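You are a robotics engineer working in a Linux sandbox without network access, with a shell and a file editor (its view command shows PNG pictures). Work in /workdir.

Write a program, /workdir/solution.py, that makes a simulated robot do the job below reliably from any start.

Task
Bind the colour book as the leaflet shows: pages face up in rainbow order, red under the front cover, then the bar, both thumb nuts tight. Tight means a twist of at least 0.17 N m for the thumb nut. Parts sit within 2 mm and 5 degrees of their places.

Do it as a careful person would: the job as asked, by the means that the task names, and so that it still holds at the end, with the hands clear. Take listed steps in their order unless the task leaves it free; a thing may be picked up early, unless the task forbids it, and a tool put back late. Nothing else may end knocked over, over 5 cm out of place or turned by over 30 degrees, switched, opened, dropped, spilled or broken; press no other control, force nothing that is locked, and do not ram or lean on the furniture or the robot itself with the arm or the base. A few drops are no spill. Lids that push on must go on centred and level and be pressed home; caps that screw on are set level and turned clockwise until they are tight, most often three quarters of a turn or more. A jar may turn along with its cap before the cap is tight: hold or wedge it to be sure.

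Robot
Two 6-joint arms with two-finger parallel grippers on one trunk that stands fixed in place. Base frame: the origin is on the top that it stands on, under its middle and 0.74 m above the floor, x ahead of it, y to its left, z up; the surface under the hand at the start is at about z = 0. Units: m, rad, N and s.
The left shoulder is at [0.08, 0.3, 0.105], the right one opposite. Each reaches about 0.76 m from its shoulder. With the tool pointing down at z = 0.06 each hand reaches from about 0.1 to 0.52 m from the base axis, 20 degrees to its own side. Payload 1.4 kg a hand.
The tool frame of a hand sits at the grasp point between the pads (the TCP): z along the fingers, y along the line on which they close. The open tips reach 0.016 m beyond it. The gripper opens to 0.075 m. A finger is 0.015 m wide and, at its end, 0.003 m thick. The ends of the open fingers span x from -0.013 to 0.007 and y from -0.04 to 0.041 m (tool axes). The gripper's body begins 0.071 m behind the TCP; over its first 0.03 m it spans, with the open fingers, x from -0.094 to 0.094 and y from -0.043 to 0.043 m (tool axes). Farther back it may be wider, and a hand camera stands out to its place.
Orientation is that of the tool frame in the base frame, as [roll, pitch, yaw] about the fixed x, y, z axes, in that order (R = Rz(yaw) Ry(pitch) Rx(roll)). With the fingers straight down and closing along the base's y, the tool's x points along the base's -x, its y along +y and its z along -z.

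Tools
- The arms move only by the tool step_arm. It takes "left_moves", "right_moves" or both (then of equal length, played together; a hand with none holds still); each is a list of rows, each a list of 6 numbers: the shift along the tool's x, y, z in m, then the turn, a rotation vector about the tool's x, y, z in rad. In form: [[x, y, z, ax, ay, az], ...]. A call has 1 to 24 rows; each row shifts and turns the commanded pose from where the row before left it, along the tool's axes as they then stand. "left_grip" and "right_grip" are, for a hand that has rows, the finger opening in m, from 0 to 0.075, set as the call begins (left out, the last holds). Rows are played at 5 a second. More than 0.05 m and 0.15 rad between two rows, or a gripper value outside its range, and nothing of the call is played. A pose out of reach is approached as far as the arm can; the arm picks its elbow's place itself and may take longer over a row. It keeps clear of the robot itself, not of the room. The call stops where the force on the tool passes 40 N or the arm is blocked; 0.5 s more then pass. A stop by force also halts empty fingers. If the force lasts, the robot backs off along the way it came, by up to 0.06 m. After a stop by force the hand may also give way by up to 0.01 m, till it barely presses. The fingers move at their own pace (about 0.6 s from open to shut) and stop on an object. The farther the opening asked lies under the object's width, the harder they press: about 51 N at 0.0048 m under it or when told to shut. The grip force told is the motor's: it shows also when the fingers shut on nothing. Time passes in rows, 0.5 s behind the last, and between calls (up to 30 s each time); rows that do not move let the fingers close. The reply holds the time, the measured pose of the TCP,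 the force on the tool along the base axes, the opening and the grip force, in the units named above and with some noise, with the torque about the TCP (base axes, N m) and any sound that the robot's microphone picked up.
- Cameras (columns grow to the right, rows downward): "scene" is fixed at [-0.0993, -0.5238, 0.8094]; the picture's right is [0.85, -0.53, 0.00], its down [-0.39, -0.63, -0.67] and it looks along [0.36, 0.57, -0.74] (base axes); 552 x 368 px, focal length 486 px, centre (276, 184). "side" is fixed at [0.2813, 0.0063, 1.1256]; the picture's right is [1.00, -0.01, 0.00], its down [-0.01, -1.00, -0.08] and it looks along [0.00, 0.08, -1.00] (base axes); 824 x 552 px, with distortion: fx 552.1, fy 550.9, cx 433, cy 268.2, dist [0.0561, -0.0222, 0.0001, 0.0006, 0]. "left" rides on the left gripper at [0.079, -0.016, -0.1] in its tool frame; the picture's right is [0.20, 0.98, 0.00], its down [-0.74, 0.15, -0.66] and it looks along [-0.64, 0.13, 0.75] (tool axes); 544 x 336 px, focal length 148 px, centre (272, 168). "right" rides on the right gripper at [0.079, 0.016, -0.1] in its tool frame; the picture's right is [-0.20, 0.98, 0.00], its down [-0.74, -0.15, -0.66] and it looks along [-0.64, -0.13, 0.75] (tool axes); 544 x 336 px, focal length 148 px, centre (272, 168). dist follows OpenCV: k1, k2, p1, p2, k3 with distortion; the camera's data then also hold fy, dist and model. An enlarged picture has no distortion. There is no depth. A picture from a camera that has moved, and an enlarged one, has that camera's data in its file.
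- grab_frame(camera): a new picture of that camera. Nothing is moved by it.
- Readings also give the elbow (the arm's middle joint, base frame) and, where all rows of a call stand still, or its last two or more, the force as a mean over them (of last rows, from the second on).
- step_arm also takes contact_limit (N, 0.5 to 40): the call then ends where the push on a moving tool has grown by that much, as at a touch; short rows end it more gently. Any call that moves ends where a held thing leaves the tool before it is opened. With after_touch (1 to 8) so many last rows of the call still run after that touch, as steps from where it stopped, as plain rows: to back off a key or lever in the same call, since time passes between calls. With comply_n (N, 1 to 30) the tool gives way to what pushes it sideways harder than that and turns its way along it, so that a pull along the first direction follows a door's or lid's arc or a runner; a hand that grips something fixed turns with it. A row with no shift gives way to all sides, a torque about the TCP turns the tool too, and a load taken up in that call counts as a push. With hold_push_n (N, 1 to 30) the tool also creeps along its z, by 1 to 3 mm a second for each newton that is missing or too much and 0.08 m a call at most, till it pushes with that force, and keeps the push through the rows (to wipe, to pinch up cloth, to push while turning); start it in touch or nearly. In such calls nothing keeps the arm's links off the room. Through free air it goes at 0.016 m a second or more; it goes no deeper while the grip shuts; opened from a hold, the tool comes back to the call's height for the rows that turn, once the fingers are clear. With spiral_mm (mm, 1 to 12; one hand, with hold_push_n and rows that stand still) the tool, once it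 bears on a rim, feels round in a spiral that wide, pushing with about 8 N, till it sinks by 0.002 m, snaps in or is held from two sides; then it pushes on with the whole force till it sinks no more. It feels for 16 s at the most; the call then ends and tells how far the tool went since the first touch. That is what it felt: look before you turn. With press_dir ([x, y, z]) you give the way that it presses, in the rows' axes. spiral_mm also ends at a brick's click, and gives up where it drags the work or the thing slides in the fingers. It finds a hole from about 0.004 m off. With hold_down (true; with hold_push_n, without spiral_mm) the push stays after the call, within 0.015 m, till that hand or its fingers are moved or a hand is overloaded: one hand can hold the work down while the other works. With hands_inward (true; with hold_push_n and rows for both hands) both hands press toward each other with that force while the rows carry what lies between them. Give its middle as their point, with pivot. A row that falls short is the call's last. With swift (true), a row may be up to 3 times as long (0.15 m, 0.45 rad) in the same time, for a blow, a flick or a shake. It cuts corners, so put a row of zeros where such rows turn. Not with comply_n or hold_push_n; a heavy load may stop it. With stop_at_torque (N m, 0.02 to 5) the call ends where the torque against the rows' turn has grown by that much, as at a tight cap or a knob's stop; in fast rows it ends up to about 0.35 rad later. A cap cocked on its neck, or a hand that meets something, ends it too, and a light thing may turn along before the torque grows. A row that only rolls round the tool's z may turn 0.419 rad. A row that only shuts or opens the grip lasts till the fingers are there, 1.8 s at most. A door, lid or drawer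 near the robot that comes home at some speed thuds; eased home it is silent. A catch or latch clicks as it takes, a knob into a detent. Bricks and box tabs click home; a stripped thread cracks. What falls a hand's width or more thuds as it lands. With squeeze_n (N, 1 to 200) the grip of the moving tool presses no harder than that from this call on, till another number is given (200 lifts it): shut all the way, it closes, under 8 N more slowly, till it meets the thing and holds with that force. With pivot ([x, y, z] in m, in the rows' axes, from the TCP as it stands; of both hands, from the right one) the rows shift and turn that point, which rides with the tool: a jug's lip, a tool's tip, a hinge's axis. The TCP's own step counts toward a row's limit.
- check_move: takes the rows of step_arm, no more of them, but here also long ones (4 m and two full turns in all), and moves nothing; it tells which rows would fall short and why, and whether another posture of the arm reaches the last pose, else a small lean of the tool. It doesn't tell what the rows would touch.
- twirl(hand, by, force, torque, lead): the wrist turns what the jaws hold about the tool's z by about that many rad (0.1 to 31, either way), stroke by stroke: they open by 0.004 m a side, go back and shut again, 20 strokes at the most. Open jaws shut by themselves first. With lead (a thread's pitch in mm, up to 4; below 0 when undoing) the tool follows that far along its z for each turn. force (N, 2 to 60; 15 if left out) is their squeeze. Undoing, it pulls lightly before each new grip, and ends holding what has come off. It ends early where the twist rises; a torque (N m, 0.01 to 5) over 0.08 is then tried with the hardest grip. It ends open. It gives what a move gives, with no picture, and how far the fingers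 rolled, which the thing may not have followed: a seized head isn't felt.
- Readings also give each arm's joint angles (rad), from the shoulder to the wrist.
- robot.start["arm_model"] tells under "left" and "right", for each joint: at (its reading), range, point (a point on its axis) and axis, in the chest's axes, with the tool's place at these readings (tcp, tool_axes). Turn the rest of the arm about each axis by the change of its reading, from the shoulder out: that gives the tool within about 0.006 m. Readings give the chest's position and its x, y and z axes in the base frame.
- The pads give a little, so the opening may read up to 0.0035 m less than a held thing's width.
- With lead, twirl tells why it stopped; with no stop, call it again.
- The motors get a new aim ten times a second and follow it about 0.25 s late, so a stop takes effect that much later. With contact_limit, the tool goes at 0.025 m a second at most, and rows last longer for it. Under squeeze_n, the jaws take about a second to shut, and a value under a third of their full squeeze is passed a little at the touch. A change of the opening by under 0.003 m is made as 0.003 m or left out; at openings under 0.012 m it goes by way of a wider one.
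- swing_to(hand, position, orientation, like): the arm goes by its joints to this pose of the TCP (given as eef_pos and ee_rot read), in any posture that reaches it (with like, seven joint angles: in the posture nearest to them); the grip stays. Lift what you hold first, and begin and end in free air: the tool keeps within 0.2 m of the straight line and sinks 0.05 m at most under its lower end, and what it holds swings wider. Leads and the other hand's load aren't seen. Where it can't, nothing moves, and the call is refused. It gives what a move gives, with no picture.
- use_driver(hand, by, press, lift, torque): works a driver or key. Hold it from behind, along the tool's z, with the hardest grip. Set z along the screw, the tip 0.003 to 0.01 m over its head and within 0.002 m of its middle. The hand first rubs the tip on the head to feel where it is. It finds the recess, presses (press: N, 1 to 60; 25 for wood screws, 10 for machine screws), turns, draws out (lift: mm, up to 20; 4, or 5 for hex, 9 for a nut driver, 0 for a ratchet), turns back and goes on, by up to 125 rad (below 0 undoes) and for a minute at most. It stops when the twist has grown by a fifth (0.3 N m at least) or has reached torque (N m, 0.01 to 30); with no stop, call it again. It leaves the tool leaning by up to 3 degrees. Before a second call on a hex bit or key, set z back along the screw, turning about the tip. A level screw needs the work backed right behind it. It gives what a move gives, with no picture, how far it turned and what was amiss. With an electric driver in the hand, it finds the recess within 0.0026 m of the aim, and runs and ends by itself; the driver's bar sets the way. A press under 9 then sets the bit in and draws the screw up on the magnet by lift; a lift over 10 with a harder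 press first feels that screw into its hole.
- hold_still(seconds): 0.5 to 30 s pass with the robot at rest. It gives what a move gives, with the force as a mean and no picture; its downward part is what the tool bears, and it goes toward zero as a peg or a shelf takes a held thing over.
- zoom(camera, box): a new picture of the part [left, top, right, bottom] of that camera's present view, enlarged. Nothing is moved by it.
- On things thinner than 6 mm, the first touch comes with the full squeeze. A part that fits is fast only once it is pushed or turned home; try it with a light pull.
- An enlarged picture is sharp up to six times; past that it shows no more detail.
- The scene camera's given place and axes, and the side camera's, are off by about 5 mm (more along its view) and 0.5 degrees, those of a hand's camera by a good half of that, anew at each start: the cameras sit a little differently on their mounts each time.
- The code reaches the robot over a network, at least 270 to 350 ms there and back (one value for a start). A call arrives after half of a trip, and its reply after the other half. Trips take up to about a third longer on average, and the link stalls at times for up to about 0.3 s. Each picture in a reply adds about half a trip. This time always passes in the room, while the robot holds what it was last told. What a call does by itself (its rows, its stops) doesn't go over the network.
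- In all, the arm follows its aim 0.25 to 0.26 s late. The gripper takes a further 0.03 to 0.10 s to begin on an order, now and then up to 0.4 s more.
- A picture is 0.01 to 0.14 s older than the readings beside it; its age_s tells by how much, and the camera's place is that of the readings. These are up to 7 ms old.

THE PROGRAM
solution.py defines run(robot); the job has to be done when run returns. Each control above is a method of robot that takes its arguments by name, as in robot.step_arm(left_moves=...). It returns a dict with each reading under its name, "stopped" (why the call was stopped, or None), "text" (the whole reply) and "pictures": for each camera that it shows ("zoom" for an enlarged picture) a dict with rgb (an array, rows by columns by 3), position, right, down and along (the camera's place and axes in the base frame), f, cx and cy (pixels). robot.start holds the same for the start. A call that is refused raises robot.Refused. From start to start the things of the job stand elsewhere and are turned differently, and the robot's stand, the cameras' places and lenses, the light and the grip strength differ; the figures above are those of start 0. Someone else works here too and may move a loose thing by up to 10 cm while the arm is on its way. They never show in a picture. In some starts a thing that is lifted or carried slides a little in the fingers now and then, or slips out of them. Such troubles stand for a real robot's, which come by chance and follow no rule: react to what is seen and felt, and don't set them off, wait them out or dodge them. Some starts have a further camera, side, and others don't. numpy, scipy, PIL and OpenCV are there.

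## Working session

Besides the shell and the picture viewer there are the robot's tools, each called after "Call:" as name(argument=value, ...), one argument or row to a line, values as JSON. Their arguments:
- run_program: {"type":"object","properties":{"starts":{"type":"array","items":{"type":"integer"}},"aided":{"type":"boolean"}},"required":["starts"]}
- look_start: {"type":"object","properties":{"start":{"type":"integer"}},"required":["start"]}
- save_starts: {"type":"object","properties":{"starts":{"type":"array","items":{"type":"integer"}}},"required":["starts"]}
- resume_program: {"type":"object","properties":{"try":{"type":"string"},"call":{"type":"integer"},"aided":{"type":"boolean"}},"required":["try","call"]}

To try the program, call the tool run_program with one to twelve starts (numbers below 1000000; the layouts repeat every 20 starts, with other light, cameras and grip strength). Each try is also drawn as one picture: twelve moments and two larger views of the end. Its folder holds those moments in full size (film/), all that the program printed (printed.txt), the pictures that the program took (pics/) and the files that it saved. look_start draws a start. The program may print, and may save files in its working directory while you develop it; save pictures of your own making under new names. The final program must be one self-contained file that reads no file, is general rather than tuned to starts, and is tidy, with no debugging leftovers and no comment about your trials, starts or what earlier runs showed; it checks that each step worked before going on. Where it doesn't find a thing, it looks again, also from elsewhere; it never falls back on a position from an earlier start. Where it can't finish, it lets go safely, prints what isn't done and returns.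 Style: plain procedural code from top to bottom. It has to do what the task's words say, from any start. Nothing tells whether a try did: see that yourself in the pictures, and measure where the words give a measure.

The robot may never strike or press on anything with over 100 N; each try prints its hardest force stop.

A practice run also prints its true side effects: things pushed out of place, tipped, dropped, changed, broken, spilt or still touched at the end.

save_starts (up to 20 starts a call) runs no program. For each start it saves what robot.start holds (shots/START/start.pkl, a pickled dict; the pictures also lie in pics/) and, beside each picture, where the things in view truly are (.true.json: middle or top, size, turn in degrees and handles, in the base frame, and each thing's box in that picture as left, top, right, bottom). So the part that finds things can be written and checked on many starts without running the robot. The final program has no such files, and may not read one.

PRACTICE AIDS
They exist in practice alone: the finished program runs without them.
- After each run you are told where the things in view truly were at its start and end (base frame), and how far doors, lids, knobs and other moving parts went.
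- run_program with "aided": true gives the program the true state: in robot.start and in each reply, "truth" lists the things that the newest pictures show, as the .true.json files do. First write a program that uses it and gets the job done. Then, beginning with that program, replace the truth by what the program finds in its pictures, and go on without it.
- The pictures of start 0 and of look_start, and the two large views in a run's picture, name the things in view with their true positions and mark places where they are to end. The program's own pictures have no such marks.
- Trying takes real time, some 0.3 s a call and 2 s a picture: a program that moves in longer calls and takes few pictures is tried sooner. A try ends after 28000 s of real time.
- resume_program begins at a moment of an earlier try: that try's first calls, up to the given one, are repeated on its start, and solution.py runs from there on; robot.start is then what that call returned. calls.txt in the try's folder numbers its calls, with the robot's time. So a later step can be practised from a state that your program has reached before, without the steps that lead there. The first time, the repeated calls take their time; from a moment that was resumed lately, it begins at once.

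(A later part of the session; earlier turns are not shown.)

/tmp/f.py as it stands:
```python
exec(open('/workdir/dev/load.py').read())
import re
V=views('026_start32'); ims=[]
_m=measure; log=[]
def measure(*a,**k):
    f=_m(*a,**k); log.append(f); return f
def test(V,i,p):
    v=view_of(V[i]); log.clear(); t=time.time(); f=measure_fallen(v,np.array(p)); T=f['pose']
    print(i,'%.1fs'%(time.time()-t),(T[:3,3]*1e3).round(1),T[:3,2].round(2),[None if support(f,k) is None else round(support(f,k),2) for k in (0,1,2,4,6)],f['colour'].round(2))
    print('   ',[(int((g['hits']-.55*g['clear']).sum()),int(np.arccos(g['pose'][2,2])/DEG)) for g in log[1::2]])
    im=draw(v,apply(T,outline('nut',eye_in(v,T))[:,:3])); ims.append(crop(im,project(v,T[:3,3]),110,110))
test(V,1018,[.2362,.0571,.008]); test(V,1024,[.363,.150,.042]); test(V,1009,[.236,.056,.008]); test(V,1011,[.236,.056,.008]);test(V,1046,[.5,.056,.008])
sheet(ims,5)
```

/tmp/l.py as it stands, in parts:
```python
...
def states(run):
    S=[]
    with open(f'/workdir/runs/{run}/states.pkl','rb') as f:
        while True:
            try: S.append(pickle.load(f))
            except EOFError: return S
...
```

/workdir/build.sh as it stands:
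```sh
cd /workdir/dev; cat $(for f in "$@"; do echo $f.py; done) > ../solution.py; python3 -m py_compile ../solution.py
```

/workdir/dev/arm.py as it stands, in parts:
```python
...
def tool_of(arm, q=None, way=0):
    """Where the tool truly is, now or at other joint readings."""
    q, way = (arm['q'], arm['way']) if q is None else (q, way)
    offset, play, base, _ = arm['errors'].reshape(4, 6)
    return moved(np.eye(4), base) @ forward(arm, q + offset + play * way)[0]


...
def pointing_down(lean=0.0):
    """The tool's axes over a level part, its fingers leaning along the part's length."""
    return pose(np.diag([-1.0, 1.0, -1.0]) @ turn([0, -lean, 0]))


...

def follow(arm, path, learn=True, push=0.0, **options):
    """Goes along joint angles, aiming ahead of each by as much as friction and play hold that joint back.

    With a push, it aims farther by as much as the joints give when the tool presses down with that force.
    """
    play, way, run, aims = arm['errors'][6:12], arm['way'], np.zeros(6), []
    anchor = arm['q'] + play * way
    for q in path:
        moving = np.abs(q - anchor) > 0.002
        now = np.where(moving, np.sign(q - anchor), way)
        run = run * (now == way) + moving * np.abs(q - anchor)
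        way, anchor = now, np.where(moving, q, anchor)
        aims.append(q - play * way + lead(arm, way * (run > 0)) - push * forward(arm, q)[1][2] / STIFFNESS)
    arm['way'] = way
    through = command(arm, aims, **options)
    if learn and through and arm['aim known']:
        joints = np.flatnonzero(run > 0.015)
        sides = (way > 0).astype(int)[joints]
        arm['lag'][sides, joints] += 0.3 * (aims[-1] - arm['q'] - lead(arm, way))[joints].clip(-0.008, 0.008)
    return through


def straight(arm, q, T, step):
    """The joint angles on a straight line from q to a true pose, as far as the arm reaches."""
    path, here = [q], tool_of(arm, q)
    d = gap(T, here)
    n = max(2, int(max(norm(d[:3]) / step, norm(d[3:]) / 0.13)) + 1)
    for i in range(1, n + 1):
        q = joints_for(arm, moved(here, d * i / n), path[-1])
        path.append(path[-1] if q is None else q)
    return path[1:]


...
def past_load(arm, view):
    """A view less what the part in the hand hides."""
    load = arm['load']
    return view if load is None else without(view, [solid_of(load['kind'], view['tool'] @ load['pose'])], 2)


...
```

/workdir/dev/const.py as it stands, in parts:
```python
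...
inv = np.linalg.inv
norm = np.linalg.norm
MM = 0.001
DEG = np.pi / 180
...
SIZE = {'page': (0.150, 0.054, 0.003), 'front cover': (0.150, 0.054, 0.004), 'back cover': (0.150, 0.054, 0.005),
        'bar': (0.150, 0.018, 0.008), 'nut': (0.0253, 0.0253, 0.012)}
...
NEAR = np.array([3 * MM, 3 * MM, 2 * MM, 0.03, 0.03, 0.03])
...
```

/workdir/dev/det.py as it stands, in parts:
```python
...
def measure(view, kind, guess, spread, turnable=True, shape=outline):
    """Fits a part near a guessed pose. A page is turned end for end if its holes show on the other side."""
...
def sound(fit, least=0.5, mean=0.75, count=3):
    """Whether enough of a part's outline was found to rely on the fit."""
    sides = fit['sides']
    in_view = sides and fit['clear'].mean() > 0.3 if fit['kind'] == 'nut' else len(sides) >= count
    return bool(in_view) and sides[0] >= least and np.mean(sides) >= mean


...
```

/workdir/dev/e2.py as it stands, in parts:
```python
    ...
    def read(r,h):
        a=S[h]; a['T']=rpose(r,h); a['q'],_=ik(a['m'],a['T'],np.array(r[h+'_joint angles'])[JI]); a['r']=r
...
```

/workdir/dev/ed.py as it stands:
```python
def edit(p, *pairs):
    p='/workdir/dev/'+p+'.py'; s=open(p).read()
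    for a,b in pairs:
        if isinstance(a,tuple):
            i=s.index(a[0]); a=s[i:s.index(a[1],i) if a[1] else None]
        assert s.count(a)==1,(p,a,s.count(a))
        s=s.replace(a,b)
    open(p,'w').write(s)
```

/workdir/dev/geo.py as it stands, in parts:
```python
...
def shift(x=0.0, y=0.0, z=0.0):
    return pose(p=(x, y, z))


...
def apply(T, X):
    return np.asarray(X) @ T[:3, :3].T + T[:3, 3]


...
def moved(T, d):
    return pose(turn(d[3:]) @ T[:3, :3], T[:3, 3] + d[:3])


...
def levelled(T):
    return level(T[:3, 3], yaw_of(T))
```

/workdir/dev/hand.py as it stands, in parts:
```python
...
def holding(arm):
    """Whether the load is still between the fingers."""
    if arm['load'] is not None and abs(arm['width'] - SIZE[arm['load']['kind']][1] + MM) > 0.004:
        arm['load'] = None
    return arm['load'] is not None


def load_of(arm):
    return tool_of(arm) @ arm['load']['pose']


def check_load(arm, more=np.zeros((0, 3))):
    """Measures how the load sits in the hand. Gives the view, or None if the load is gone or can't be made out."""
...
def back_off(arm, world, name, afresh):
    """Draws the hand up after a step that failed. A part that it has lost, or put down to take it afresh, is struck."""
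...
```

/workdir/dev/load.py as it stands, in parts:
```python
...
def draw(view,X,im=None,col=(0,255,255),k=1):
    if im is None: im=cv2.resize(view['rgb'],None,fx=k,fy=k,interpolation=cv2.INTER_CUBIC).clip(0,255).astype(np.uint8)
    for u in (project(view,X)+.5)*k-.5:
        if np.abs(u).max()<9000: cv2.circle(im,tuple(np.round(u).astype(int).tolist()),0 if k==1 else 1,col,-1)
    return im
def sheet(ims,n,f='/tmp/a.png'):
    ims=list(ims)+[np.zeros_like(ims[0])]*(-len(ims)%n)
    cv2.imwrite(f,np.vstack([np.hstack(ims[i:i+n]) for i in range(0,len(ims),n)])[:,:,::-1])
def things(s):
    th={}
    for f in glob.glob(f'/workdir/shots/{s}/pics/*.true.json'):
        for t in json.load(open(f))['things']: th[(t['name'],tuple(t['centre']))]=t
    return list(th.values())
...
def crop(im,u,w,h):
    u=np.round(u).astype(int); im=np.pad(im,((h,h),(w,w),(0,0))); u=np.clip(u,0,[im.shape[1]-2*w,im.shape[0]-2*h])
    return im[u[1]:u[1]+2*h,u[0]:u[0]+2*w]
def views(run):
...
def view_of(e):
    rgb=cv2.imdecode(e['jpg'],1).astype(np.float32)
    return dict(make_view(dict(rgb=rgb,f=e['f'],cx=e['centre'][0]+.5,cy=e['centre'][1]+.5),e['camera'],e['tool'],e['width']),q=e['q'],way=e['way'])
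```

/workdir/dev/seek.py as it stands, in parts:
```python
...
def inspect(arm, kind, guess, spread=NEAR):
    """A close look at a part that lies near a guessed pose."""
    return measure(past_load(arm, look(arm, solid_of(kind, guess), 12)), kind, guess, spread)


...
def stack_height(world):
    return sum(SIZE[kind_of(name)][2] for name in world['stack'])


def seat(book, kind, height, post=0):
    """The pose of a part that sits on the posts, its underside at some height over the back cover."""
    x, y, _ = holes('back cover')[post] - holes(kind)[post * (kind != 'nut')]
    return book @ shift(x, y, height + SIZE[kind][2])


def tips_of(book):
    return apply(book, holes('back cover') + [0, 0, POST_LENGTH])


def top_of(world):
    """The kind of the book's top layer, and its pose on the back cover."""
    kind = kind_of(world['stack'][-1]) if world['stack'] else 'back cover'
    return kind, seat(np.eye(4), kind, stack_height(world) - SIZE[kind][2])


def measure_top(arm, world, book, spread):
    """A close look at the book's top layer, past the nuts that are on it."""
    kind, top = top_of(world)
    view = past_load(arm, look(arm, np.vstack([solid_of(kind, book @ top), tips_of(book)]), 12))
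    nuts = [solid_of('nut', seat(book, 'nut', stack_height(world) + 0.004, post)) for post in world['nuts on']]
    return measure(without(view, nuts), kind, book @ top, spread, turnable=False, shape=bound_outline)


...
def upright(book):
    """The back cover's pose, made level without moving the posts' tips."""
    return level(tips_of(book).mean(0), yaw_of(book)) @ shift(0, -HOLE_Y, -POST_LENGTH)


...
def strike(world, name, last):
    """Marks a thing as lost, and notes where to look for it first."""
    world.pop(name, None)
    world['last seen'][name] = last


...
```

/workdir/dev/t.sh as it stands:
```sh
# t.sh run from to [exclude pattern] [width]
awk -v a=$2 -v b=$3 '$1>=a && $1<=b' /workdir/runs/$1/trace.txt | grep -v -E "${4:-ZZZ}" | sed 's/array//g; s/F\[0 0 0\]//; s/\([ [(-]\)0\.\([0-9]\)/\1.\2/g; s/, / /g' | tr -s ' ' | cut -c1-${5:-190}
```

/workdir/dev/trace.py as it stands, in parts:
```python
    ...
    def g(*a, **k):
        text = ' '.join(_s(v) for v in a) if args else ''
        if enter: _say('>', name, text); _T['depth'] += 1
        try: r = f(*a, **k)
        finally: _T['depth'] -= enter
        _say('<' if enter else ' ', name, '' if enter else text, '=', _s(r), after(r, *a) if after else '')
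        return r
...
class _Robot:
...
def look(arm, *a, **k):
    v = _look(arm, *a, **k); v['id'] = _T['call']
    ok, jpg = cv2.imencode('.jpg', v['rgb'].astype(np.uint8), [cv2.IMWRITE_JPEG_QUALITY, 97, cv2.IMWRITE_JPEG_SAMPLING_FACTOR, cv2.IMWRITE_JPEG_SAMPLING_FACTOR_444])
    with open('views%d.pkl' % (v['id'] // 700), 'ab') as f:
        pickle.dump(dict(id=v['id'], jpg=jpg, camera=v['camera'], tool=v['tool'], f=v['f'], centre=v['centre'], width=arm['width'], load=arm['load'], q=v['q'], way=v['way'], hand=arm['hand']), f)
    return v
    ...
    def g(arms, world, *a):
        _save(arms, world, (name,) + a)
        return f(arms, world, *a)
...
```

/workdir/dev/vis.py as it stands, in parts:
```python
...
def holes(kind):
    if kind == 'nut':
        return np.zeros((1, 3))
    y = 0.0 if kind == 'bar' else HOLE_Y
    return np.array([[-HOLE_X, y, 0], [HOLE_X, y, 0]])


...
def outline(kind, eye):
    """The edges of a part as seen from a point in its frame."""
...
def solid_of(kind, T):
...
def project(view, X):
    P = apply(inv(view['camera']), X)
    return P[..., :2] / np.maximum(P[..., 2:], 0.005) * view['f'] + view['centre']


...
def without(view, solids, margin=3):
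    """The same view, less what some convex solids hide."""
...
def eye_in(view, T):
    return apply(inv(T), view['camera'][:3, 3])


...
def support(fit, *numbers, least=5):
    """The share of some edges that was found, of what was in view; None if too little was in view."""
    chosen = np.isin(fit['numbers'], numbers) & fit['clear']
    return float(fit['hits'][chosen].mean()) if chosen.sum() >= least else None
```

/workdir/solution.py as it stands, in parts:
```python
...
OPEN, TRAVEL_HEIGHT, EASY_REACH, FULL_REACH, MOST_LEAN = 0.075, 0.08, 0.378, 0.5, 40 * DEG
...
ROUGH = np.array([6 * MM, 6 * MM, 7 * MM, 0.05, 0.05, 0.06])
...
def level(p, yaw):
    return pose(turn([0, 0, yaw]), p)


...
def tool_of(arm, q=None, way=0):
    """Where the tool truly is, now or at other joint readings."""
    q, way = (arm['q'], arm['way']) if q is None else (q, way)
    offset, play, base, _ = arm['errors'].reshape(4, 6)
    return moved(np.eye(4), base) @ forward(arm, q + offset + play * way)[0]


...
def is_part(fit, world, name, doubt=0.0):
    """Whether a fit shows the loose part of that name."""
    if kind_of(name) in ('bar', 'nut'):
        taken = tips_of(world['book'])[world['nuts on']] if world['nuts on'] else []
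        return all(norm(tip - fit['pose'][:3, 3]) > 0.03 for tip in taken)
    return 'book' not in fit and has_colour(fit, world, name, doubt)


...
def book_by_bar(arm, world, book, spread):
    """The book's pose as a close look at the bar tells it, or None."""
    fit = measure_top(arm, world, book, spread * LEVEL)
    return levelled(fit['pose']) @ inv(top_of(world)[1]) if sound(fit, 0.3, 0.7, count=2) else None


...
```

```bash
cd /workdir && cat > /tmp/e.py <<'E'
import sys; sys.path.insert(0,'dev')
from ed import edit
edit('seek',(('def measure_top(','def upright('),'''def measure_top(arm, world, book, spread):
    """A close look at the book's top layer, past the nuts that are on it. Gives the fit, or None."""
    (kind, top), height = top_of(world), stack_height(world)
    layers = [solid_of(kind, book @ top), solid_of('page', book @ shift(z=height - SIZE[kind][2]))]
    view = past_load(arm, look(arm, np.vstack(layers + [tips_of(book)]), 12))
    nuts = [solid_of('nut', seat(book, 'nut', height + up, post)) for post in world['nuts on'] for up in (0, 0.005)]
    fit = measure(without(view, nuts), kind, book @ top, spread, turnable=False, shape=bound_outline)
    return fit if (shows_bar_and_cover(fit) if kind == 'bar' else sound(fit, 0.4, 0.65)) else None


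def inspect_book(arm, world, book, spread=NEAR):
    """A close look at the book: fits its top layer, then its bare posts or else its nuts. Gives both fits, or None."""
    top = measure_top(arm, world, book, spread)
    if top is None:
        return None
    bare = [post for post in (0, 1) if post not in world['nuts on']]
    guess = levelled(top['pose']) @ inv(top_of(world)[1])
    if not bare:
        nuts = (inspect(arm, 'nut', seat(guess, 'nut', stack_height(world), post)) for post in (0, 1))
        return (top, dict(pose=guess)) if any(map(sound, nuts)) else None
    posts = measure_posts(top['view'], guess, np.array([MM, MM, 0.7 * MM, 0.006, 0.006, 0.01]), bare)
    return (top, posts) if min(posts['found'][post] for post in bare) > 0.4 else None


'''))
edit('det',('def sound(fit, least=0.5, mean=0.75, count=3):','def sound(fit, least=0.5, mean=0.75):'),('len(sides) >= count','len(sides) >= 3'),
('def measure_posts(','''def shows_bar_and_cover(fit):
    """The like for the bar on the book, where any one edge may be lost against a ground of its own colour."""
    lengthwise, ends = ([found for found in (support(fit, i) for i in numbers) if found is not None]
                        for numbers in ((0, 2, 20), (1, 3, 21, 23)))
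    return np.sum(np.array(lengthwise) > 0.4) > 1 and max(ends, default=0) > 0.7 and np.mean(lengthwise + ends) > 0.61


def measure_posts('''))
edit('nut',("return levelled(fit['pose']) @ inv(top_of(world)[1]) if sound(fit, 0.3, 0.7, count=2) else None","return fit and levelled(fit['pose']) @ inv(top_of(world)[1])"))
edit('hand',(('''    for spread in (NEAR, NEAR * [4, 1, 2, 2, 6, 2]):''','''    return None


def opening_for'''),'''    in_hand = dict(view, camera=inv(view['tool']) @ view['camera'])
    may_roll = load['kind'] != 'bar'
    for spread in (NEAR * [1, 1, 1, may_roll, 1, 1], NEAR * [4, 1, 2, 2 * may_roll, 6, 2]):
        fit = measure(in_hand, load['kind'], load['pose'], spread, turnable=False)
        if sound(fit):
            load['pose'] = fit['pose']
            return view
'''))
E
python3 /tmp/e.py; grep -n -A16 "^def check_load" dev/hand.py | tail -9; grep -n -B2 -A2 "^def upright" dev/seek.py | head; grep -h -B1 "< inspect_book .*= \[" runs/052*/trace.txt | grep measure_posts | sed -E 's/.*\) \[([0-9., ]+)\] n\[.*/\1/' | awk -F', ' '{print ($1<$2?$2:$1), ($1<$2?$1:$2)}' | sort -n | head -14 | tr '\n' ';'; grep -B3 "< find.*True" runs/052_start63/trace.txt | awk '$1>985 && $1<996' | cut -c1-200 | tr -s ' '
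```

```text
51-    for spread in (NEAR * [1, 1, 1, may_roll, 1, 1], NEAR * [4, 1, 2, 2 * may_roll, 6, 2]):
52-        fit = measure(in_hand, load['kind'], load['pose'], spread, turnable=False)
53-        if sound(fit):
54-            load['pose'] = fit['pose']
55-            return view
56-    return None
57-
58-
59-def opening_for(arm, kind):
62-
63-
64:def upright(book):
65-    """The back cover's pose, made level without moving the posts' tips."""
66-    return level(tips_of(book).mean(0), yaw_of(book)) @ shift(0, -HOLE_Y, -POST_LENGTH)
0.49 0.0;0.69 0.69;0.72 0.69;0.73 0.68;0.75 0.43;0.75 0.71;0.75 0.74;0.76 0.65;0.77 0.74;0.77 0.76;0.78 0.77;0.79 0.78;0.8 0.7;0.81 0.0; 994 1527 < inspect_book = [fit[bar (375.2 -188.5 62.2 y89.8 t6.0) s[0.91, 0.97, 0.97] h-0.00 hs0.02 c(32 0.49 1.00)] posts[(393.8 -188.6 29.7 y89.6 t0.1) [0.0, 0.49] n[0, 40]]] 
 994 1527 measure v980 page (314.7 -141.4 38.0 y0.0 t0.0) [ 6. 6. 7. 50. 50. 60.] = fit[page (315.2 -142.0 38.6 y-0.3 t0.3) s[0.15, 0.59, 0.83, 0.97] h-0.02 hs0.20 c(38 0.45 1.00)] 
 994 1527 < scan = [fit[bar (375.2 -188.5 62.2 y89.8 t6.0) s[0.91, 0.97, 0.97] h-0.00 hs0.02 c(32 0.49 1.00)]] 
 994 1527 < find = True 
```

```bash
cd /workdir && cat > /tmp/r.py <<'E'
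exec(open('/workdir/dev/load.py').read())
ims=[]
for run in ('052_start68','052_start71','052_start61'):
    V=views(run); ids=[i for i in sorted(V) if V[i]['load'] and V[i]['load']['kind']=='bar' and V[i]['f']<700][:40]
    P={r:V[ids[0]]['load']['pose'] for r in (0,1)}; S={0:[],1:[]}
    for i in ids:
        v=view_of(V[i]); h=dict(v,camera=inv(v['tool'])@v['camera'])
        for r in (0,1):
            f=measure(h,'bar',P[r],NEAR*[1,1,1,r,1,1],False)
            if sound(f):
                P[r]=T=f['pose']; S[r].append([*(T[:3,3]*1e3),np.arctan(T[1,2]/T[2,2])/DEG,np.arctan(T[0,2]/T[2,2])/DEG,np.mean(f['sides']),support(f,4,5) or 0])
        if i in ids[5:40:25]:
            im=draw(h,apply(P[1],outline('bar',eye_in(h,P[1]))[:,:3]),None,(255,0,0),2); im=draw(h,apply(P[0],outline('bar',eye_in(h,P[0]))[:,:3]),im,(0,255,255),2); ims.append(crop(im,2*project(h,apply(P[0],holes('bar')).max(0)*[1,0,0]+P[0][:3,3]*[0,1,1]))-[0,40],200,230))
    for r in (0,1): print(run,r,len(S[r]),np.mean(S[r],0).round(2),np.std(S[r],0).round(2))
sheet(ims[::2]+ims[1::2],3)
E
python3 /tmp/r.py
```

```text
  File "/tmp/r.py", line 13
    im=draw(h,apply(P[1],outline('bar',eye_in(h,P[1]))[:,:3]),None,(255,0,0),2); im=draw(h,apply(P[0],outline('bar',eye_in(h,P[0]))[:,:3]),im,(0,255,255),2); ims.append(crop(im,2*project(h,apply(P[0],holes('bar')).max(0)*[1,0,0]+P[0][:3,3]*[0,1,1]))-[0,40],200,230))
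                                                                                                                                                                                                                                                                         ^
SyntaxError: unmatched ')'
```

View /tmp/a.png

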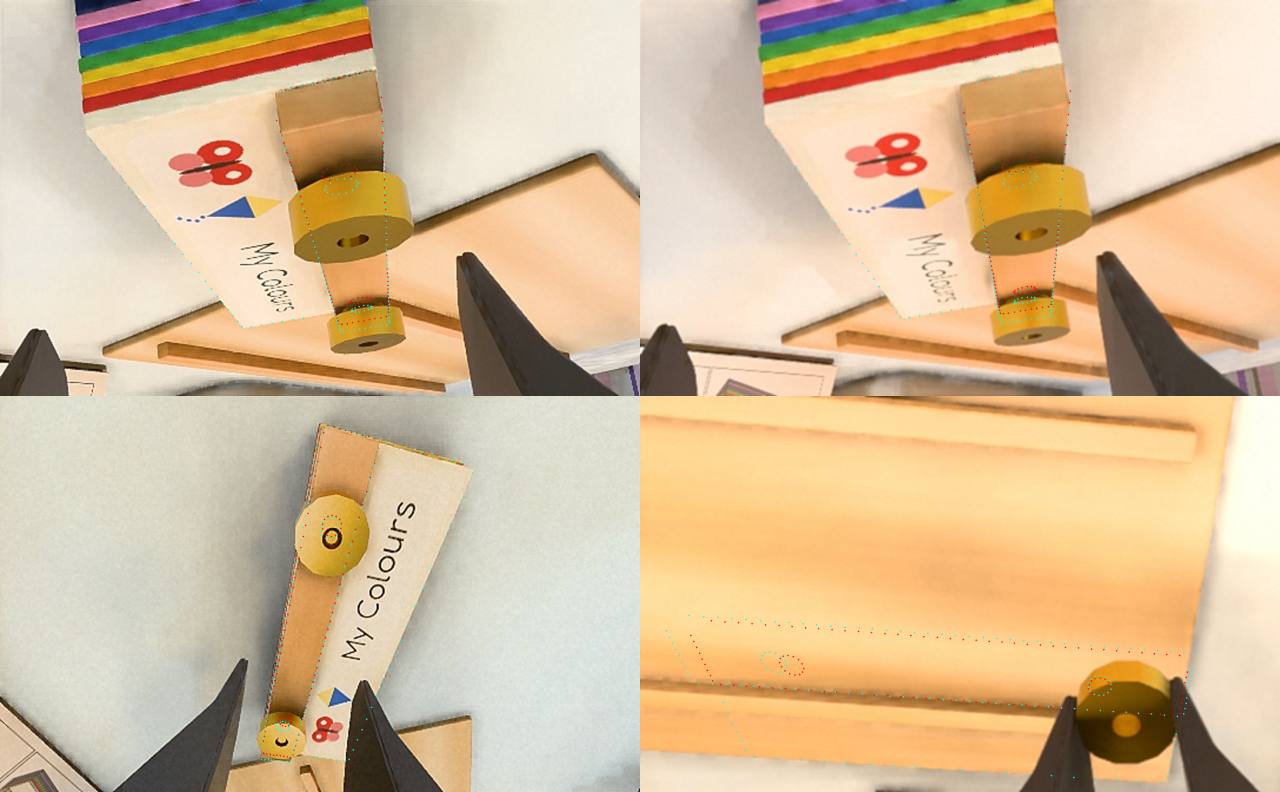

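```bash
cd /workdir && sed -i '/if i in ids\[5/,+1d; /^sheet/d' /tmp/r.py && python3 /tmp/r.py; grep -h -o -E "check_load L = v[0-9]+ .* w1[678]\.[0-9]" runs/052*/trace.txt | awk '{print $NF}' | sort | uniq -c | tr '\n' ' '; grep -E "STATE|< survey" runs/052_start71/trace.txt | head -7 | tr -s ' ' | tr '\n' ';'; grep -E "travel L|move L" runs/052_start71/trace.txt | sed -E 's/ +/ /g' | awk '{x=$5; sub(/\(/,"",x); if (x>330 && $6>400) print $1,$3,$5,$6,$7,$8,$9}'
```

```text
052_start68 0 40 [1.18 0.31 8.08 0.   1.71 0.85 0.83] [0.15 0.15 0.42 0.   1.25 0.04 0.12]
052_start68 1 40 [1.19 0.2  7.9  3.45 1.88 0.92 0.82] [0.16 0.11 0.32 1.06 1.24 0.03 0.12]
052_start71 0 8 [-1.27 -0.21  9.5  -0.   -0.59  0.88  0.76] [0.1  0.06 0.26 0.   0.2  0.02 0.14]
052_start71 1 39 [-1.21 -0.53  8.95  5.52 -1.78  0.92  0.8 ] [0.09 0.12 0.37 1.9  1.17 0.04 0.09]
052_start61 0 37 [ 0.23 -0.01  8.82 -0.   -0.57  0.95  0.85] [0.1  0.06 0.22 0.   0.22 0.02 0.1 ]
052_start61 1 37 [ 0.24 -0.16  8.43  2.28 -0.21  0.96  0.86] [0.13 0.05 0.19 0.61 0.19 0.02 0.11]
     76 w17.0      26 w17.1      63 w17.2      86 w17.3  42 58 < survey = None ; 83 115 < survey = None ; 83 115 STATE ('add_layer', 'pink page'); 132 179 STATE ('add_layer', 'purple page'); 188 273 STATE ('add_layer', 'blue page'); 240 345 STATE ('add_layer', 'green page'); 312 438 STATE ('add_layer', 'yellow page');85 travel (340.2 427.4 62.2 y-179.2 t180.0)
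87 move (339.7 426.8 27.9 y-179.2 t180.0)
89 move (340.1 427.5 80.0 y-179.1 t179.9)
260 travel (337.5 596.1 62.5 y-179.1 t180.0)
262 move (336.4 595.1 28.6 y-179.2 t180.0)
264 move (336.0 595.1 80.0 y-178.9 t179.7)
436 travel (338.8 511.5 62.2 y-179.3 t180.0)
438 move (338.3 510.9 28.0 y-179.2 t180.0)
440 move (337.5 510.4 80.0 y-179.3 t179.8)
```

```bash
cd /workdir && cat > /tmp/r.py <<'E'
exec(open('/workdir/dev/load.py').read())
import os
ims=[]
for run in sorted(r for r in os.listdir('runs') if r.startswith('052')):
    V=views(run); ids=[i for i in sorted(V) if V[i]['load'] and V[i]['load']['kind']=='bar' and V[i]['f']<700][:30]; o=[]
    for k,i in enumerate(ids):
        if k>4 and k%4: continue
        v=view_of(V[i]); h=dict(v,camera=inv(v['tool'])@v['camera']); T=V[i]['load']['pose']
        T0=moved(T,np.r_[0,0,0,np.arctan(T[1,2]/T[2,2]),0,0])
        f=measure(h,'bar',T0,NEAR*[1,1,1,5,1,1],False); T=f['pose']; g=measure(h,'bar',T0,NEAR*[1,1,1,0,1,1],False)
        o.append('%.1f(%.1f/%.1f)'%(np.arctan(T[1,2]/T[2,2])/DEG,f['sides'][0],g['sides'][0]))
        if (run[-2:],k) in (('71',1),('71',16),('61',1)):
            im=draw(h,apply(T,outline('bar',eye_in(h,T))[:,:3]),None,(255,0,0),2); P=g['pose']; im=draw(h,apply(P,outline('bar',eye_in(h,P))[:,:3]),im,(0,255,255),2)
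            ims.append(crop(im,2*project(h,np.array([.045,0,.009])),200,290))
    print(run[-2:],*o)
sheet(ims,3)
E
python3 /tmp/r.py
```

```text
60 -1.0(0.8/0.8) 0.8(0.8/0.8) 2.8(0.9/0.5) 2.7(0.8/0.7) 3.2(0.7/0.6) 1.0(0.7/0.6)
61 0.1(0.9/0.9) 0.9(0.9/0.9) 2.4(1.0/0.9) 3.1(0.9/0.8) 2.1(0.8/0.8) 3.2(1.0/0.9) 1.2(0.9/0.8) 2.3(1.0/0.9) 1.5(0.9/1.0) 3.1(1.0/1.0) 3.2(1.0/0.8)
63 0.3(0.8/0.8) 1.1(0.9/0.9) 1.4(1.0/1.0) 2.1(0.9/0.9) 1.9(0.9/0.9) 2.5(0.8/0.8) 0.1(0.9/0.9) 3.3(0.9/0.9)
66 0.3(0.7/0.7) 0.9(1.0/1.0) 0.7(0.8/0.8) 0.7(0.8/0.8) 0.8(0.8/0.7) 0.5(0.8/0.9)
68 0.6(0.8/0.8) 0.7(0.9/0.9) 2.8(0.8/0.6) 3.5(0.7/0.6) 0.1(0.8/0.6) -0.3(0.9/0.5) 3.1(0.9/0.8) -1.7(0.9/0.8) 3.5(0.8/0.7) 0.1(0.8/0.7) 3.0(0.9/0.7)
69 0.0(0.9/0.9) 2.2(1.0/1.0) 1.1(1.0/1.0) 2.0(0.9/0.8) -0.2(1.0/0.9)
70 5.4(0.9/0.6) 1.1(1.0/1.0) 0.7(0.9/0.7) 1.5(0.8/0.7) 0.7(0.9/0.9) 1.3(0.7/0.7)
71 1.5(0.9/0.9) 3.7(0.9/0.9) 3.9(0.8/0.4) 2.9(0.6/0.5) 3.5(0.8/0.6) 5.4(0.9/0.4) -3.6(0.6/0.4) -1.1(0.8/0.4) -2.3(0.9/0.4) -0.9(0.9/0.2) -2.4(0.8/0.4)
73 0.2(0.9/0.9) 2.5(1.0/1.0) 3.1(0.8/0.7) 2.5(1.0/0.9) 2.7(1.0/0.8) 3.4(1.0/1.0)
74 0.8(0.8/0.8) 2.9(1.0/1.0) 1.9(1.0/0.9) 2.8(1.0/0.9) 2.9(1.0/0.9) 1.7(0.9/0.8)
76 -1.9(0.9/0.9) -2.1(0.9/1.0) -1.7(0.6/0.8) -1.2(0.7/0.7) -0.8(0.8/0.8) -2.8(1.0/1.0)
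79 -0.2(0.9/0.9) 0.4(1.0/1.0) 0.5(1.0/1.0) 1.7(1.0/1.0) 1.4(0.9/0.9)
```

View /tmp/a.png

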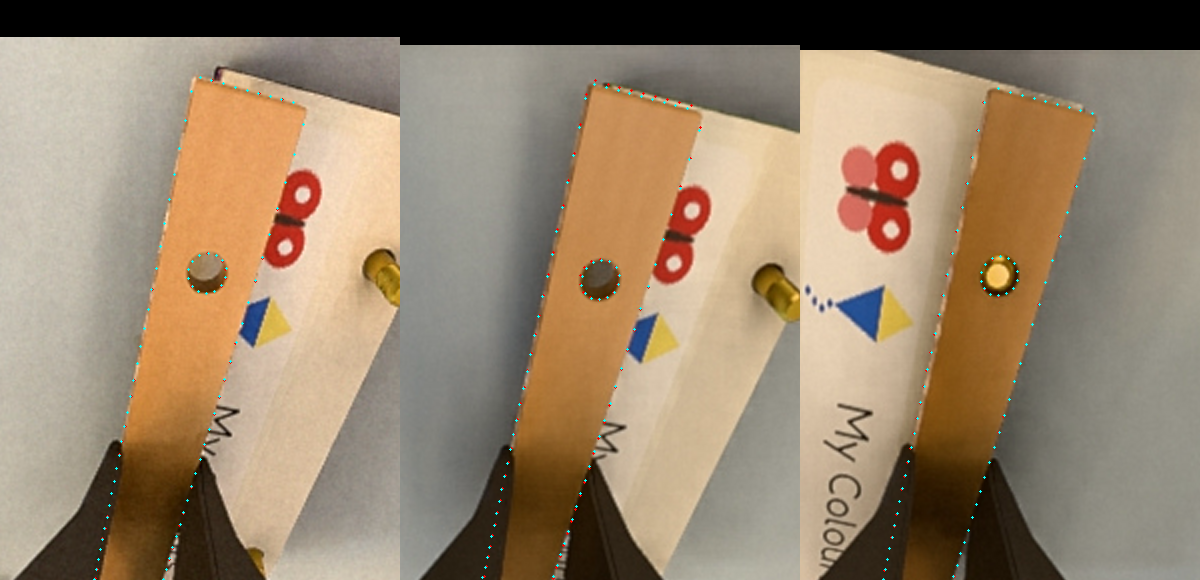

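```bash
cd /workdir && cat > /tmp/r.py <<'E'
exec(open('/workdir/dev/load.py').read())
import os,sys
for run in ['052_start'+s for s in sys.argv[1:]]:
    V=views(run); ids=[i for i in sorted(V) if V[i]['load'] and V[i]['load']['kind']=='bar' and V[i]['f']<700][:36]
    H=[dict(v,camera=inv(v['tool'])@v['camera']) for v in (view_of(V[i]) for i in ids)]; o=[]
    for r in (0,1,2):
        T=V[ids[0]]['load']['pose']; S=[]
        for h in H:
            f=measure(h,'bar',T,NEAR*[1,1,1,r,1,1],False); T=f['pose']; T=moved(T,np.r_[0,0,0,np.arctan(T[1,2]/T[2,2]),0,0])
            X=apply(T,holes('bar'))*1e3; X=X[np.argsort(-X[:,0])]
            S.append([f['sides'][0],np.mean(f['sides']),X[0,1],X[1,1],T[2,3]*1e3])
        S=np.array(S); o.append('%s m%s s%s'%(S[:,:2].min(0).round(2),S[:,2:].mean(0).round(1),S[:,2:].std(0).round(2)))
    print(run[-2:],len(H),' | '.join(o).replace('0.','.').replace('  ',' '))
E
export OMP_NUM_THREADS=1 OPENBLAS_NUM_THREADS=1; (python3 /tmp/r.py 60 61 63 71 76 & python3 /tmp/r.py 68 70 73 74; wait)
```

```text
68 36 [.5 .77] m[.4 .2 8.1] s[.18 .15 .46] | [.5 .78] m[.4 .1 8.1] s[.15 .13 .36] | [.68 .83] m[.3 .1 7.9] s[.15 .12 .36]
70 11 [.64 .83] m[-.2 -.2 8.2] s[.24 .08 .65] | [.62 .81] m[-.3 -.2 8.1] s[.22 .08 .63] | [.68 .85] m[-.4 -.3 7.8] s[.19 .05 .46]
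73 12 [.66 .81] m[ .1 -.1 7.6] s[.14 .06 .46] | [.77 .87] m[-.1 -.1 7.3] s[.16 .07 .45] | [.77 .91] m[-.3 -.2 6.9] s[.13 .07 .38]
74 10 [.79 .9 ] m[ .1 -.3 7.3] s[.11 .05 .29] | [.79 .9 ] m[-. -.3 7.1] s[.09 .06 .24] | [.79 .9 ] m[-.2 -.4 6.9] s[.08 .06 .2 ]
60 11 [.44 .73] m[-.1 -.5 7.9] s[.16 .08 .52] | [.63 .79] m[-.1 -.5 7.9] s[.16 .09 .54] | [.72 .82] m[-.2 -.6 7.8] s[.16 .11 .56]
61 36 [.77 .88] m[ .3 -.3 8.9] s[.08 .05 .27] | [.55 .81] m[ .2 -.4 8.6] s[.08 .05 .22] | [.77 .88] m[ .1 -.4 8.5] s[.09 .05 .26]
63 17 [.65 .86] m[-.1 -.8 8.1] s[.08 .07 .29] | [.7 .86] m[-.2 -.8 8. ] s[.15 .08 .39] | [.7 .86] m[-.3 -.9 7.8] s[.18 .09 .44]
71 36 [.18 .71] m[-.1 -.2 9.8] s[.45 .12 .9 ] | [.12 .69] m[-.2 -.2 9.7] s[.4 .12 .92] | [.44 .76] m[-.7 -.3 8.8] s[.21 .12 .57]
76 9 [.7 .89] m[ .2 -.3 8. ] s[.05 .06 .12] | [.7 .89] m[ .3 -.3 8. ] s[.05 .08 .15] | [.7 .89] m[ .3 -.3 8.1] s[.14 .08 .24]
```

```bash
cd /workdir && cat > /tmp/e.py <<'E'
import sys; sys.path.insert(0,'dev')
from ed import edit
edit('hand',(('def check_load(','def opening_for'),'''def check_load(arm, more=np.zeros((0, 3))):
    """Measures how the load sits in the hand. Gives the view, or None if the load is gone or can't be made out.

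    The bar is too narrow for its roll to show, so it is taken to lie square between the pads.
    """
    if not holding(arm):
        return None
    load, narrow = arm['load'], arm['load']['kind'] == 'bar'
    view = look(arm, np.vstack([solid_of(load['kind'], load_of(arm)), more]))
    in_hand = dict(view, camera=inv(view['tool']) @ view['camera'])
    for spread in NEAR * [[1, 1, 1, 1 + 2 * narrow, 1, 1], [4, 1, 2, 2 + 3 * narrow, 6, 2]]:
        fit = measure(in_hand, load['kind'], load['pose'], spread, turnable=False)
        if sound(fit, 0.4):
            roll = np.arctan(fit['pose'][1, 2] / fit['pose'][2, 2])
            load['pose'] = moved(fit['pose'], np.eye(6)[3] * roll * narrow)
            return view
    return None


'''),
('''            back_off(arm, world, name, afresh=attempt % 3 == 2)
    return False''','''            back_off(arm, world, name, afresh=attempt % 3 == 2)
            if holding(arm) and 'book' in world:
                strike(world, 'book', world['book'])
    return False'''))
E
python3 /tmp/e.py; ls runs/052_start71 runs/052_start71/film shots | tr '\n' ' '; cat > /tmp/r.py <<'E'
exec(open('/workdir/dev/load.py').read())
for s in range(20):
    print(s,[(t['name'][:14],np.round(t['centre'],2).tolist(),np.round(t['size'],2).tolist(),t.get('yaw')) for t in things(s) if not any(k in t['name'] for k in ('page','cover','nut','bar','leaflet','board','tray','rack'))])
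E
python3 /tmp/r.py | sed 's/0\././g; s/, / /g' | cut -c1-260
```

```text
runs/052_start71: calls.txt film film.png pics printed.txt solution.py states.pkl trace.txt views0.pkl views1.pkl  runs/052_start71/film: 00_0s.png 01_52s.png 02_133s.png 03_209s.png 04_332s.png 05_509s.png 06_774s.png 07_963s.png 08_1190s.png 09_1467s.png 10_1907s.png 11_2299s.png  shots: 0 1 10 11 12 13 14 15 16 17 18 19 2 3 4 5 6 7 8 9 0 [('washing basket' [.61 .48 .03] [.3 .22 .06] -9.0)]
1 [('washing basket' [.61 .58 .03] [.3 .22 .06] -9.0)]Traceback (most recent call last):
  File "/tmp/r.py", line 3, in <module>
    print(s,[(t['name'][:14],np.round(t['centre'],2).tolist(),np.round(t['size'],2).tolist(),t.get('yaw')) for t in things(s) if not any(k in t['name'] for k in ('page','cover','nut','bar','leaflet','board','tray','rack'))])
                                                                       ~^^^^^^^^
KeyError: 'size'
```

```bash
cd /workdir && sed -i "s/t\['size'\]/t.get('size',0)/" /tmp/r.py; python3 /tmp/r.py | sed 's/0\././g; s/, / /g; s/washing //' | cut -c1-160; python3 - <<'E'
import cv2,numpy as np
f=['00_0s','02_133s','04_332s','05_509s']
I=[cv2.imread(f'/workdir/runs/052_start71/film/{n}.png') for n in f]; print(I[0].shape)
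I=[cv2.resize(i,(552,368)) for i in I]
cv2.imwrite('/tmp/a.png',np.vstack([np.hstack(I[:2]),np.hstack(I[2:])]))
E
sh dev/t.sh 052_start71 240 266 "set_aim|measure|inspect|scan" 130
```

```text
0 [('basket' [.61 .48 .03] [.3 .22 .06] -9.0)]
1 [('basket' [.61 .58 .03] [.3 .22 .06] -9.0)]
2 [('blue t-shirt' [.61 .39 .04] 0 None) ('basket' [.61 .38 .03] [.3 .22 .06] -9.0)]
3 [('blue t-shirt' [.61 .39 .04] 0 None) ('basket' [.61 .38 .03] [.3 .22 .06] -9.0)]
4 [('blue t-shirt' [.61 .39 .04] 0 None) ('basket' [.61 .38 .03] [.3 .22 .06] -9.0)]
5 [('blue t-shirt' [.61 .39 .04] 0 None) ('basket' [.61 .38 .03] [.3 .22 .06] -9.0)]
6 [('blue t-shirt' [.61 .39 .04] 0 None) ('basket' [.61 .38 .03] [.3 .22 .06] -9.0)]
7 [('basket' [.61 .48 .03] [.3 .22 .06] -9.0) ('blue t-shirt' [.61 .49 .04] 0 None)]
8 [('basket' [.61 .48 .03] [.3 .22 .06] -9.0)]
9 [('basket' [.61 .48 .03] [.3 .22 .06] -9.0) ('blue t-shirt' [.61 .49 .04] 0 None)]
10 [('basket' [.61 .48 .03] [.3 .22 .06] -9.0) ('blue t-shirt' [.61 .49 .04] 0 None)]
11 [('basket' [.56 .58 .03] [.3 .22 .06] -9.0)]
12 [('basket' [.61 .48 .03] [.3 .22 .06] -9.0)]
13 [('basket' [.61 .48 .03] [.3 .22 .06] -9.0)]
14 [('blue t-shirt' [.61 .39 .04] 0 None) ('basket' [.61 .38 .03] [.3 .22 .06] -9.0)]
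15 [('basket' [.61 .48 .03] [.3 .22 .06] -9.0)]
16 [('basket' [.61 .48 .03] [.3 .22 .06] -9.0)]
17 [('blue t-shirt' [.56 .44 .04] 0 None) ('basket' [.56 .43 .03] [.3 .22 .06] -9.0)]
18 [('basket' [.61 .48 .03] [.3 .22 .06] -9.0) ('blue t-shirt' [.61 .49 .04] 0 None)]
19 [('blue t-shirt' [.61 .39 .04] 0 None) ('basket' [.61 .38 .03] [.3 .22 .06] -9.0)]
(400, 640, 3)
 240 345 < lies_on_stack = True 
 240 345 < add_layer = True 
 240 345 STATE ('add_layer' 'green page')
 240 345 > add_layer [L R] green page
 240 345 > fetch [L R] green page L (291.5 207.2 17.0 y-91.0 t0.0)
 240 345 > find [L R] green page
 241 351 travel L (330.0 300.2 120.0 y180.0 t174.3) = True [-.3 -.2 .2 1.7 -.1 6. ]
 246 356 travel L (295.6 410.1 120.0 y-155.0 t174.3) = True [ 1. 1.7 -.7 .7 5.9 8.5]
 248 359 travel R (330.0 -299.8 120.0 y180.0 t174.3) = True [ 1.1 1.1 .1 1.2 -4.2 -3. ]
 252 364 travel R (295.6 -409.7 120.0 y155.0 t174.3) = True [-1.5 1.1 -.4 -4. 2.1 4.6]
 254 367 travel L (305.7 472.3 120.0 y-170.0 t174.3) = True [ .2 .6 -.8 -1.4 -1.9 .1]
 259 367 < find = True 
 259 367 > pick L green page (.0 .0 10.2 y180.0 t180.0)
 260 374 travel L (337.5 596.1 62.5 y-179.1 t180.0) = True [-.7 .7 2.1 3.6 -3.5 5.6]
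 262 376 move L (336.4 595.1 28.6 y-179.2 t180.0) = True (([-.5 .5 .5 2.6 -5.5 3.9]) ([.2 1.2 3. ]))
 264 381 move L (336.0 595.1 80.0 y-178.9 t179.7) = True (([ .8 .9 -2. -2.4 3.4 2. ]) ([-.9 -.3 -4. ]))
 266 382 check_load L = v266 (1.1 -.3 -10.3 y-.2 t0.3) w52.9 z [64. 63.9] 
 266 382 < pick = True 
 266 382 < fetch = True 
 266 382 > sight_posts L 
```

View /tmp/a.png

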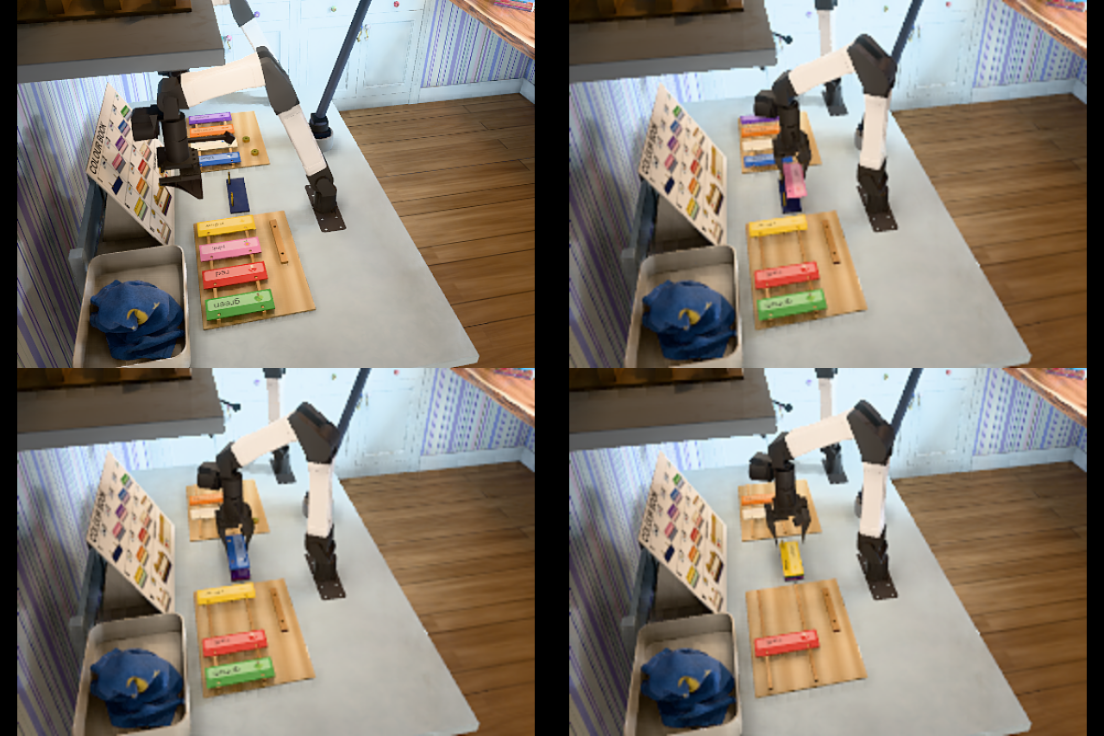

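```bash
cd /workdir && cat > /tmp/e.py <<'E'
import sys; sys.path.insert(0,'dev')
from ed import edit
edit('arm',('''    path = []
    for share in np.arange(1, n + 1) / n:''','''    path, farthest = [], max(tool_of(arm)[0, 3], T[0, 3], FREE_AHEAD)
    for share in np.arange(1, n + 1) / n:'''),
('''        on_way[2, 3] = np.interp(share, (0, 1), heights)''','''        on_way[[0, 2], 3] = min(on_way[0, 3], farthest), np.interp(share, (0, 1), heights)'''))
edit('const',('OPEN, TRAVEL_HEIGHT, EASY_REACH, FULL_REACH, MOST_LEAN = 0.075, 0.08, 0.378, 0.5, 40 * DEG','OPEN, TRAVEL_HEIGHT, FREE_AHEAD, EASY_REACH, FULL_REACH, MOST_LEAN = 0.075, 0.08, 0.32, 0.378, 0.5, 40 * DEG'))
edit('seek',('''    """Whether a fit shows the loose part of that name."""
''','''    """Whether a fit shows the loose part of that name, or the book where it can stand."""
    if name == 'book':
        return abs(fit['book'][2, 3] - world['book height']) < 0.014
'''),("and (name == 'book' or is_part(fit, world, name)):","and is_part(fit, world, name):"))
E
python3 /tmp/e.py; cat > dev/lint.py <<'E'
import ast,re,builtins
s=open('/workdir/solution.py').read(); t=ast.parse(s)
for i,l in enumerate(s.split('\n')):
    if len(l)>120 or l!=l.rstrip(): print('line',i+1,len(l),l[:50])
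top=[]
for n in t.body:
    if isinstance(n,ast.FunctionDef): top.append(n.name)
    elif isinstance(n,ast.Assign): top+=[x.id for tt in n.targets for x in ast.walk(tt) if isinstance(x,ast.Name)]
    elif isinstance(n,(ast.Import,ast.ImportFrom)): top+=[a.asname or a.name for a in n.names]
loads={x.id for x in ast.walk(t) if isinstance(x,ast.Name) and isinstance(x.ctx,ast.Load)}
print('unused',[n for n in top if n not in loads],'twice',{n for n in top if top.count(n)>1})
for f in t.body:
    if isinstance(f,ast.FunctionDef):
        st={x.id for x in ast.walk(f) if isinstance(x,ast.Name) and isinstance(x.ctx,ast.Store)}|{x.arg for x in ast.walk(f) if isinstance(x,ast.arg)}
        ld={x.id for x in ast.walk(f) if isinstance(x,ast.Name) and isinstance(x.ctx,ast.Load)}
        inner={x.name for x in ast.walk(f) if isinstance(x,ast.FunctionDef)}
        for what,v in (('unused',st-ld-{'_'}),('undefined',ld-st-set(top)-inner-set(dir(builtins))),('shadows',st&set(top))):
            if v: print(f.name,what,v)
print(len(s.split('\n')),'lines')
E
sh build.sh const geo vis det arm seek hand nut; python3 dev/lint.py
```

```text
unused [] twice set()
follow shadows {'run'}
calibrate unused {'play', 'base'}
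bind undefined {'refusal'}
1952 lines
```

```bash
cd /workdir && python3 - <<'E'
import re
s=open('dev/arm.py').read()
a=s.index('def follow('); b=s.index('def straight(')
s=s[:a]+re.sub(r'\brun\b','gone',s[a:b])+s[b:]
s=s.replace("""        offset, play, base, _ = arm['errors'].reshape(4, 6)
        for sighting""","""        offset = arm['errors'][:6]
        for sighting""")
open('dev/arm.py','w').write(s)
E
sh build.sh const geo vis det arm seek hand nut; python3 dev/lint.py; cat > /tmp/r.py <<'E'
exec(open('/workdir/dev/load.py').read()); exec(open('/workdir/solution.py').read())
V=views('052_start63'); S=[]
with open('/workdir/runs/052_start63/states.pkl','rb') as f:
    while True:
        try: S.append(pickle.load(f))
        except EOFError: break
w=S[-1]['world']; L,R=S[-1]['arms']; cur=[843]
def look(arm,*a): return view_of(V[cur[0]])
for i in (843,894,928,966,1055,1080,997):
    cur[0]=i; R['load']=V[i]['load']; b=level([.3213,.0182,.005] if i<990 else [.331,.024,.005],-87.3*DEG); r=book_by_bar(R,w,b,ROUGH); print(i,None if r is None else r[:3,3]*1e3, bool(inspect_book(R,w,b)))
cur[0]=843; R['load']=V[843]['load']; b=level([.3213,.0182,.005],-87.3*DEG); print(bool(inspect_book(R,dict(w,**{'nuts on':[0,1]}),b)))
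for i in [i for i in sorted(V) if V[i]['load'] and V[i]['f']<700][::25]:
    cur[0]=i; L['load']=dict(V[i]['load']); L['width']=V[i]['width']; print(L['load']['kind'],check_load(L) is not None,end='; ')
E
python3 /tmp/r.py; sh build.sh const geo vis det arm seek hand nut trace; cp solution.py dev/sol_053.txt
```

```text
unused ['run'] twice set()
bind undefined {'refusal'}
1952 lines
843 [320.835  18.77    6.218] True
894 [321.113  18.105   5.758] True
928 [320.685  18.374   5.685] True
966 [321.081  18.207   5.609] True
1055 [331.031  23.842   6.963] False
1080 [331.615  23.296   6.976] False
997 None False
True
page True; page False; page True; page True; page True; front cover True; nut True; nut False; nut True; nut False; nut True; 
```

```bash
cd /workdir && cat > /tmp/r.py <<'E'
exec(open('/workdir/dev/load.py').read())
for f in ('seek','hand','nut'): exec(open(f'/workdir/dev/{f}.py').read())
import re,sys
for s in sys.argv[1:]:
    run='052_start'+s; V=views(run); L=pickle.load(open(f'/workdir/runs/{run}/states.pkl','rb'))['arms'][0]; cur=[0]; R={}
    def look(arm,*a): return view_of(V[cur[0]])
    for m in re.finditer(r'check_load . = v(\d+) \(([-\d. ]+) y',open(f'/workdir/runs/{run}/trace.txt').read()):
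        i=cur[0]=int(m[1]); L['load']=dict(V[i]['load']); L['width']=V[i]['width']; ok=check_load(L) is not None
        R.setdefault(L['load']['kind'],[]).append((ok,norm((inv(pointing_down())@L['load']['pose'])[:3,3]*1e3-np.array(m[2].split(),float))))
    print(s,{k:(len(v),sum(x[0] for x in v),round(float(max(x[1] for x in v)),1)) for k,v in R.items()})
E
export OMP_NUM_THREADS=1 OPENBLAS_NUM_THREADS=1; (python3 /tmp/r.py 63 74 & python3 /tmp/r.py 70 71; wait)
```

```text
63 {'page': (87, 87, 0.1), 'front cover': (11, 11, 0.1), 'bar': (16, 16, 0.8), 'nut': (32, 32, 0.1)}
74 {'page': (131, 131, 2.0), 'front cover': (12, 12, 0.1), 'bar': (9, 9, 0.8), 'nut': (39, 39, 0.1)}
70 {'page': (78, 78, 0.1), 'front cover': (12, 12, 0.1), 'bar': (10, 10, 0.4), 'nut': (36, 36, 0.1)}
71 {'page': (88, 88, 0.1), 'front cover': (13, 13, 0.1), 'bar': (49, 48, 1.5), 'nut': (37, 37, 0.1)}
```

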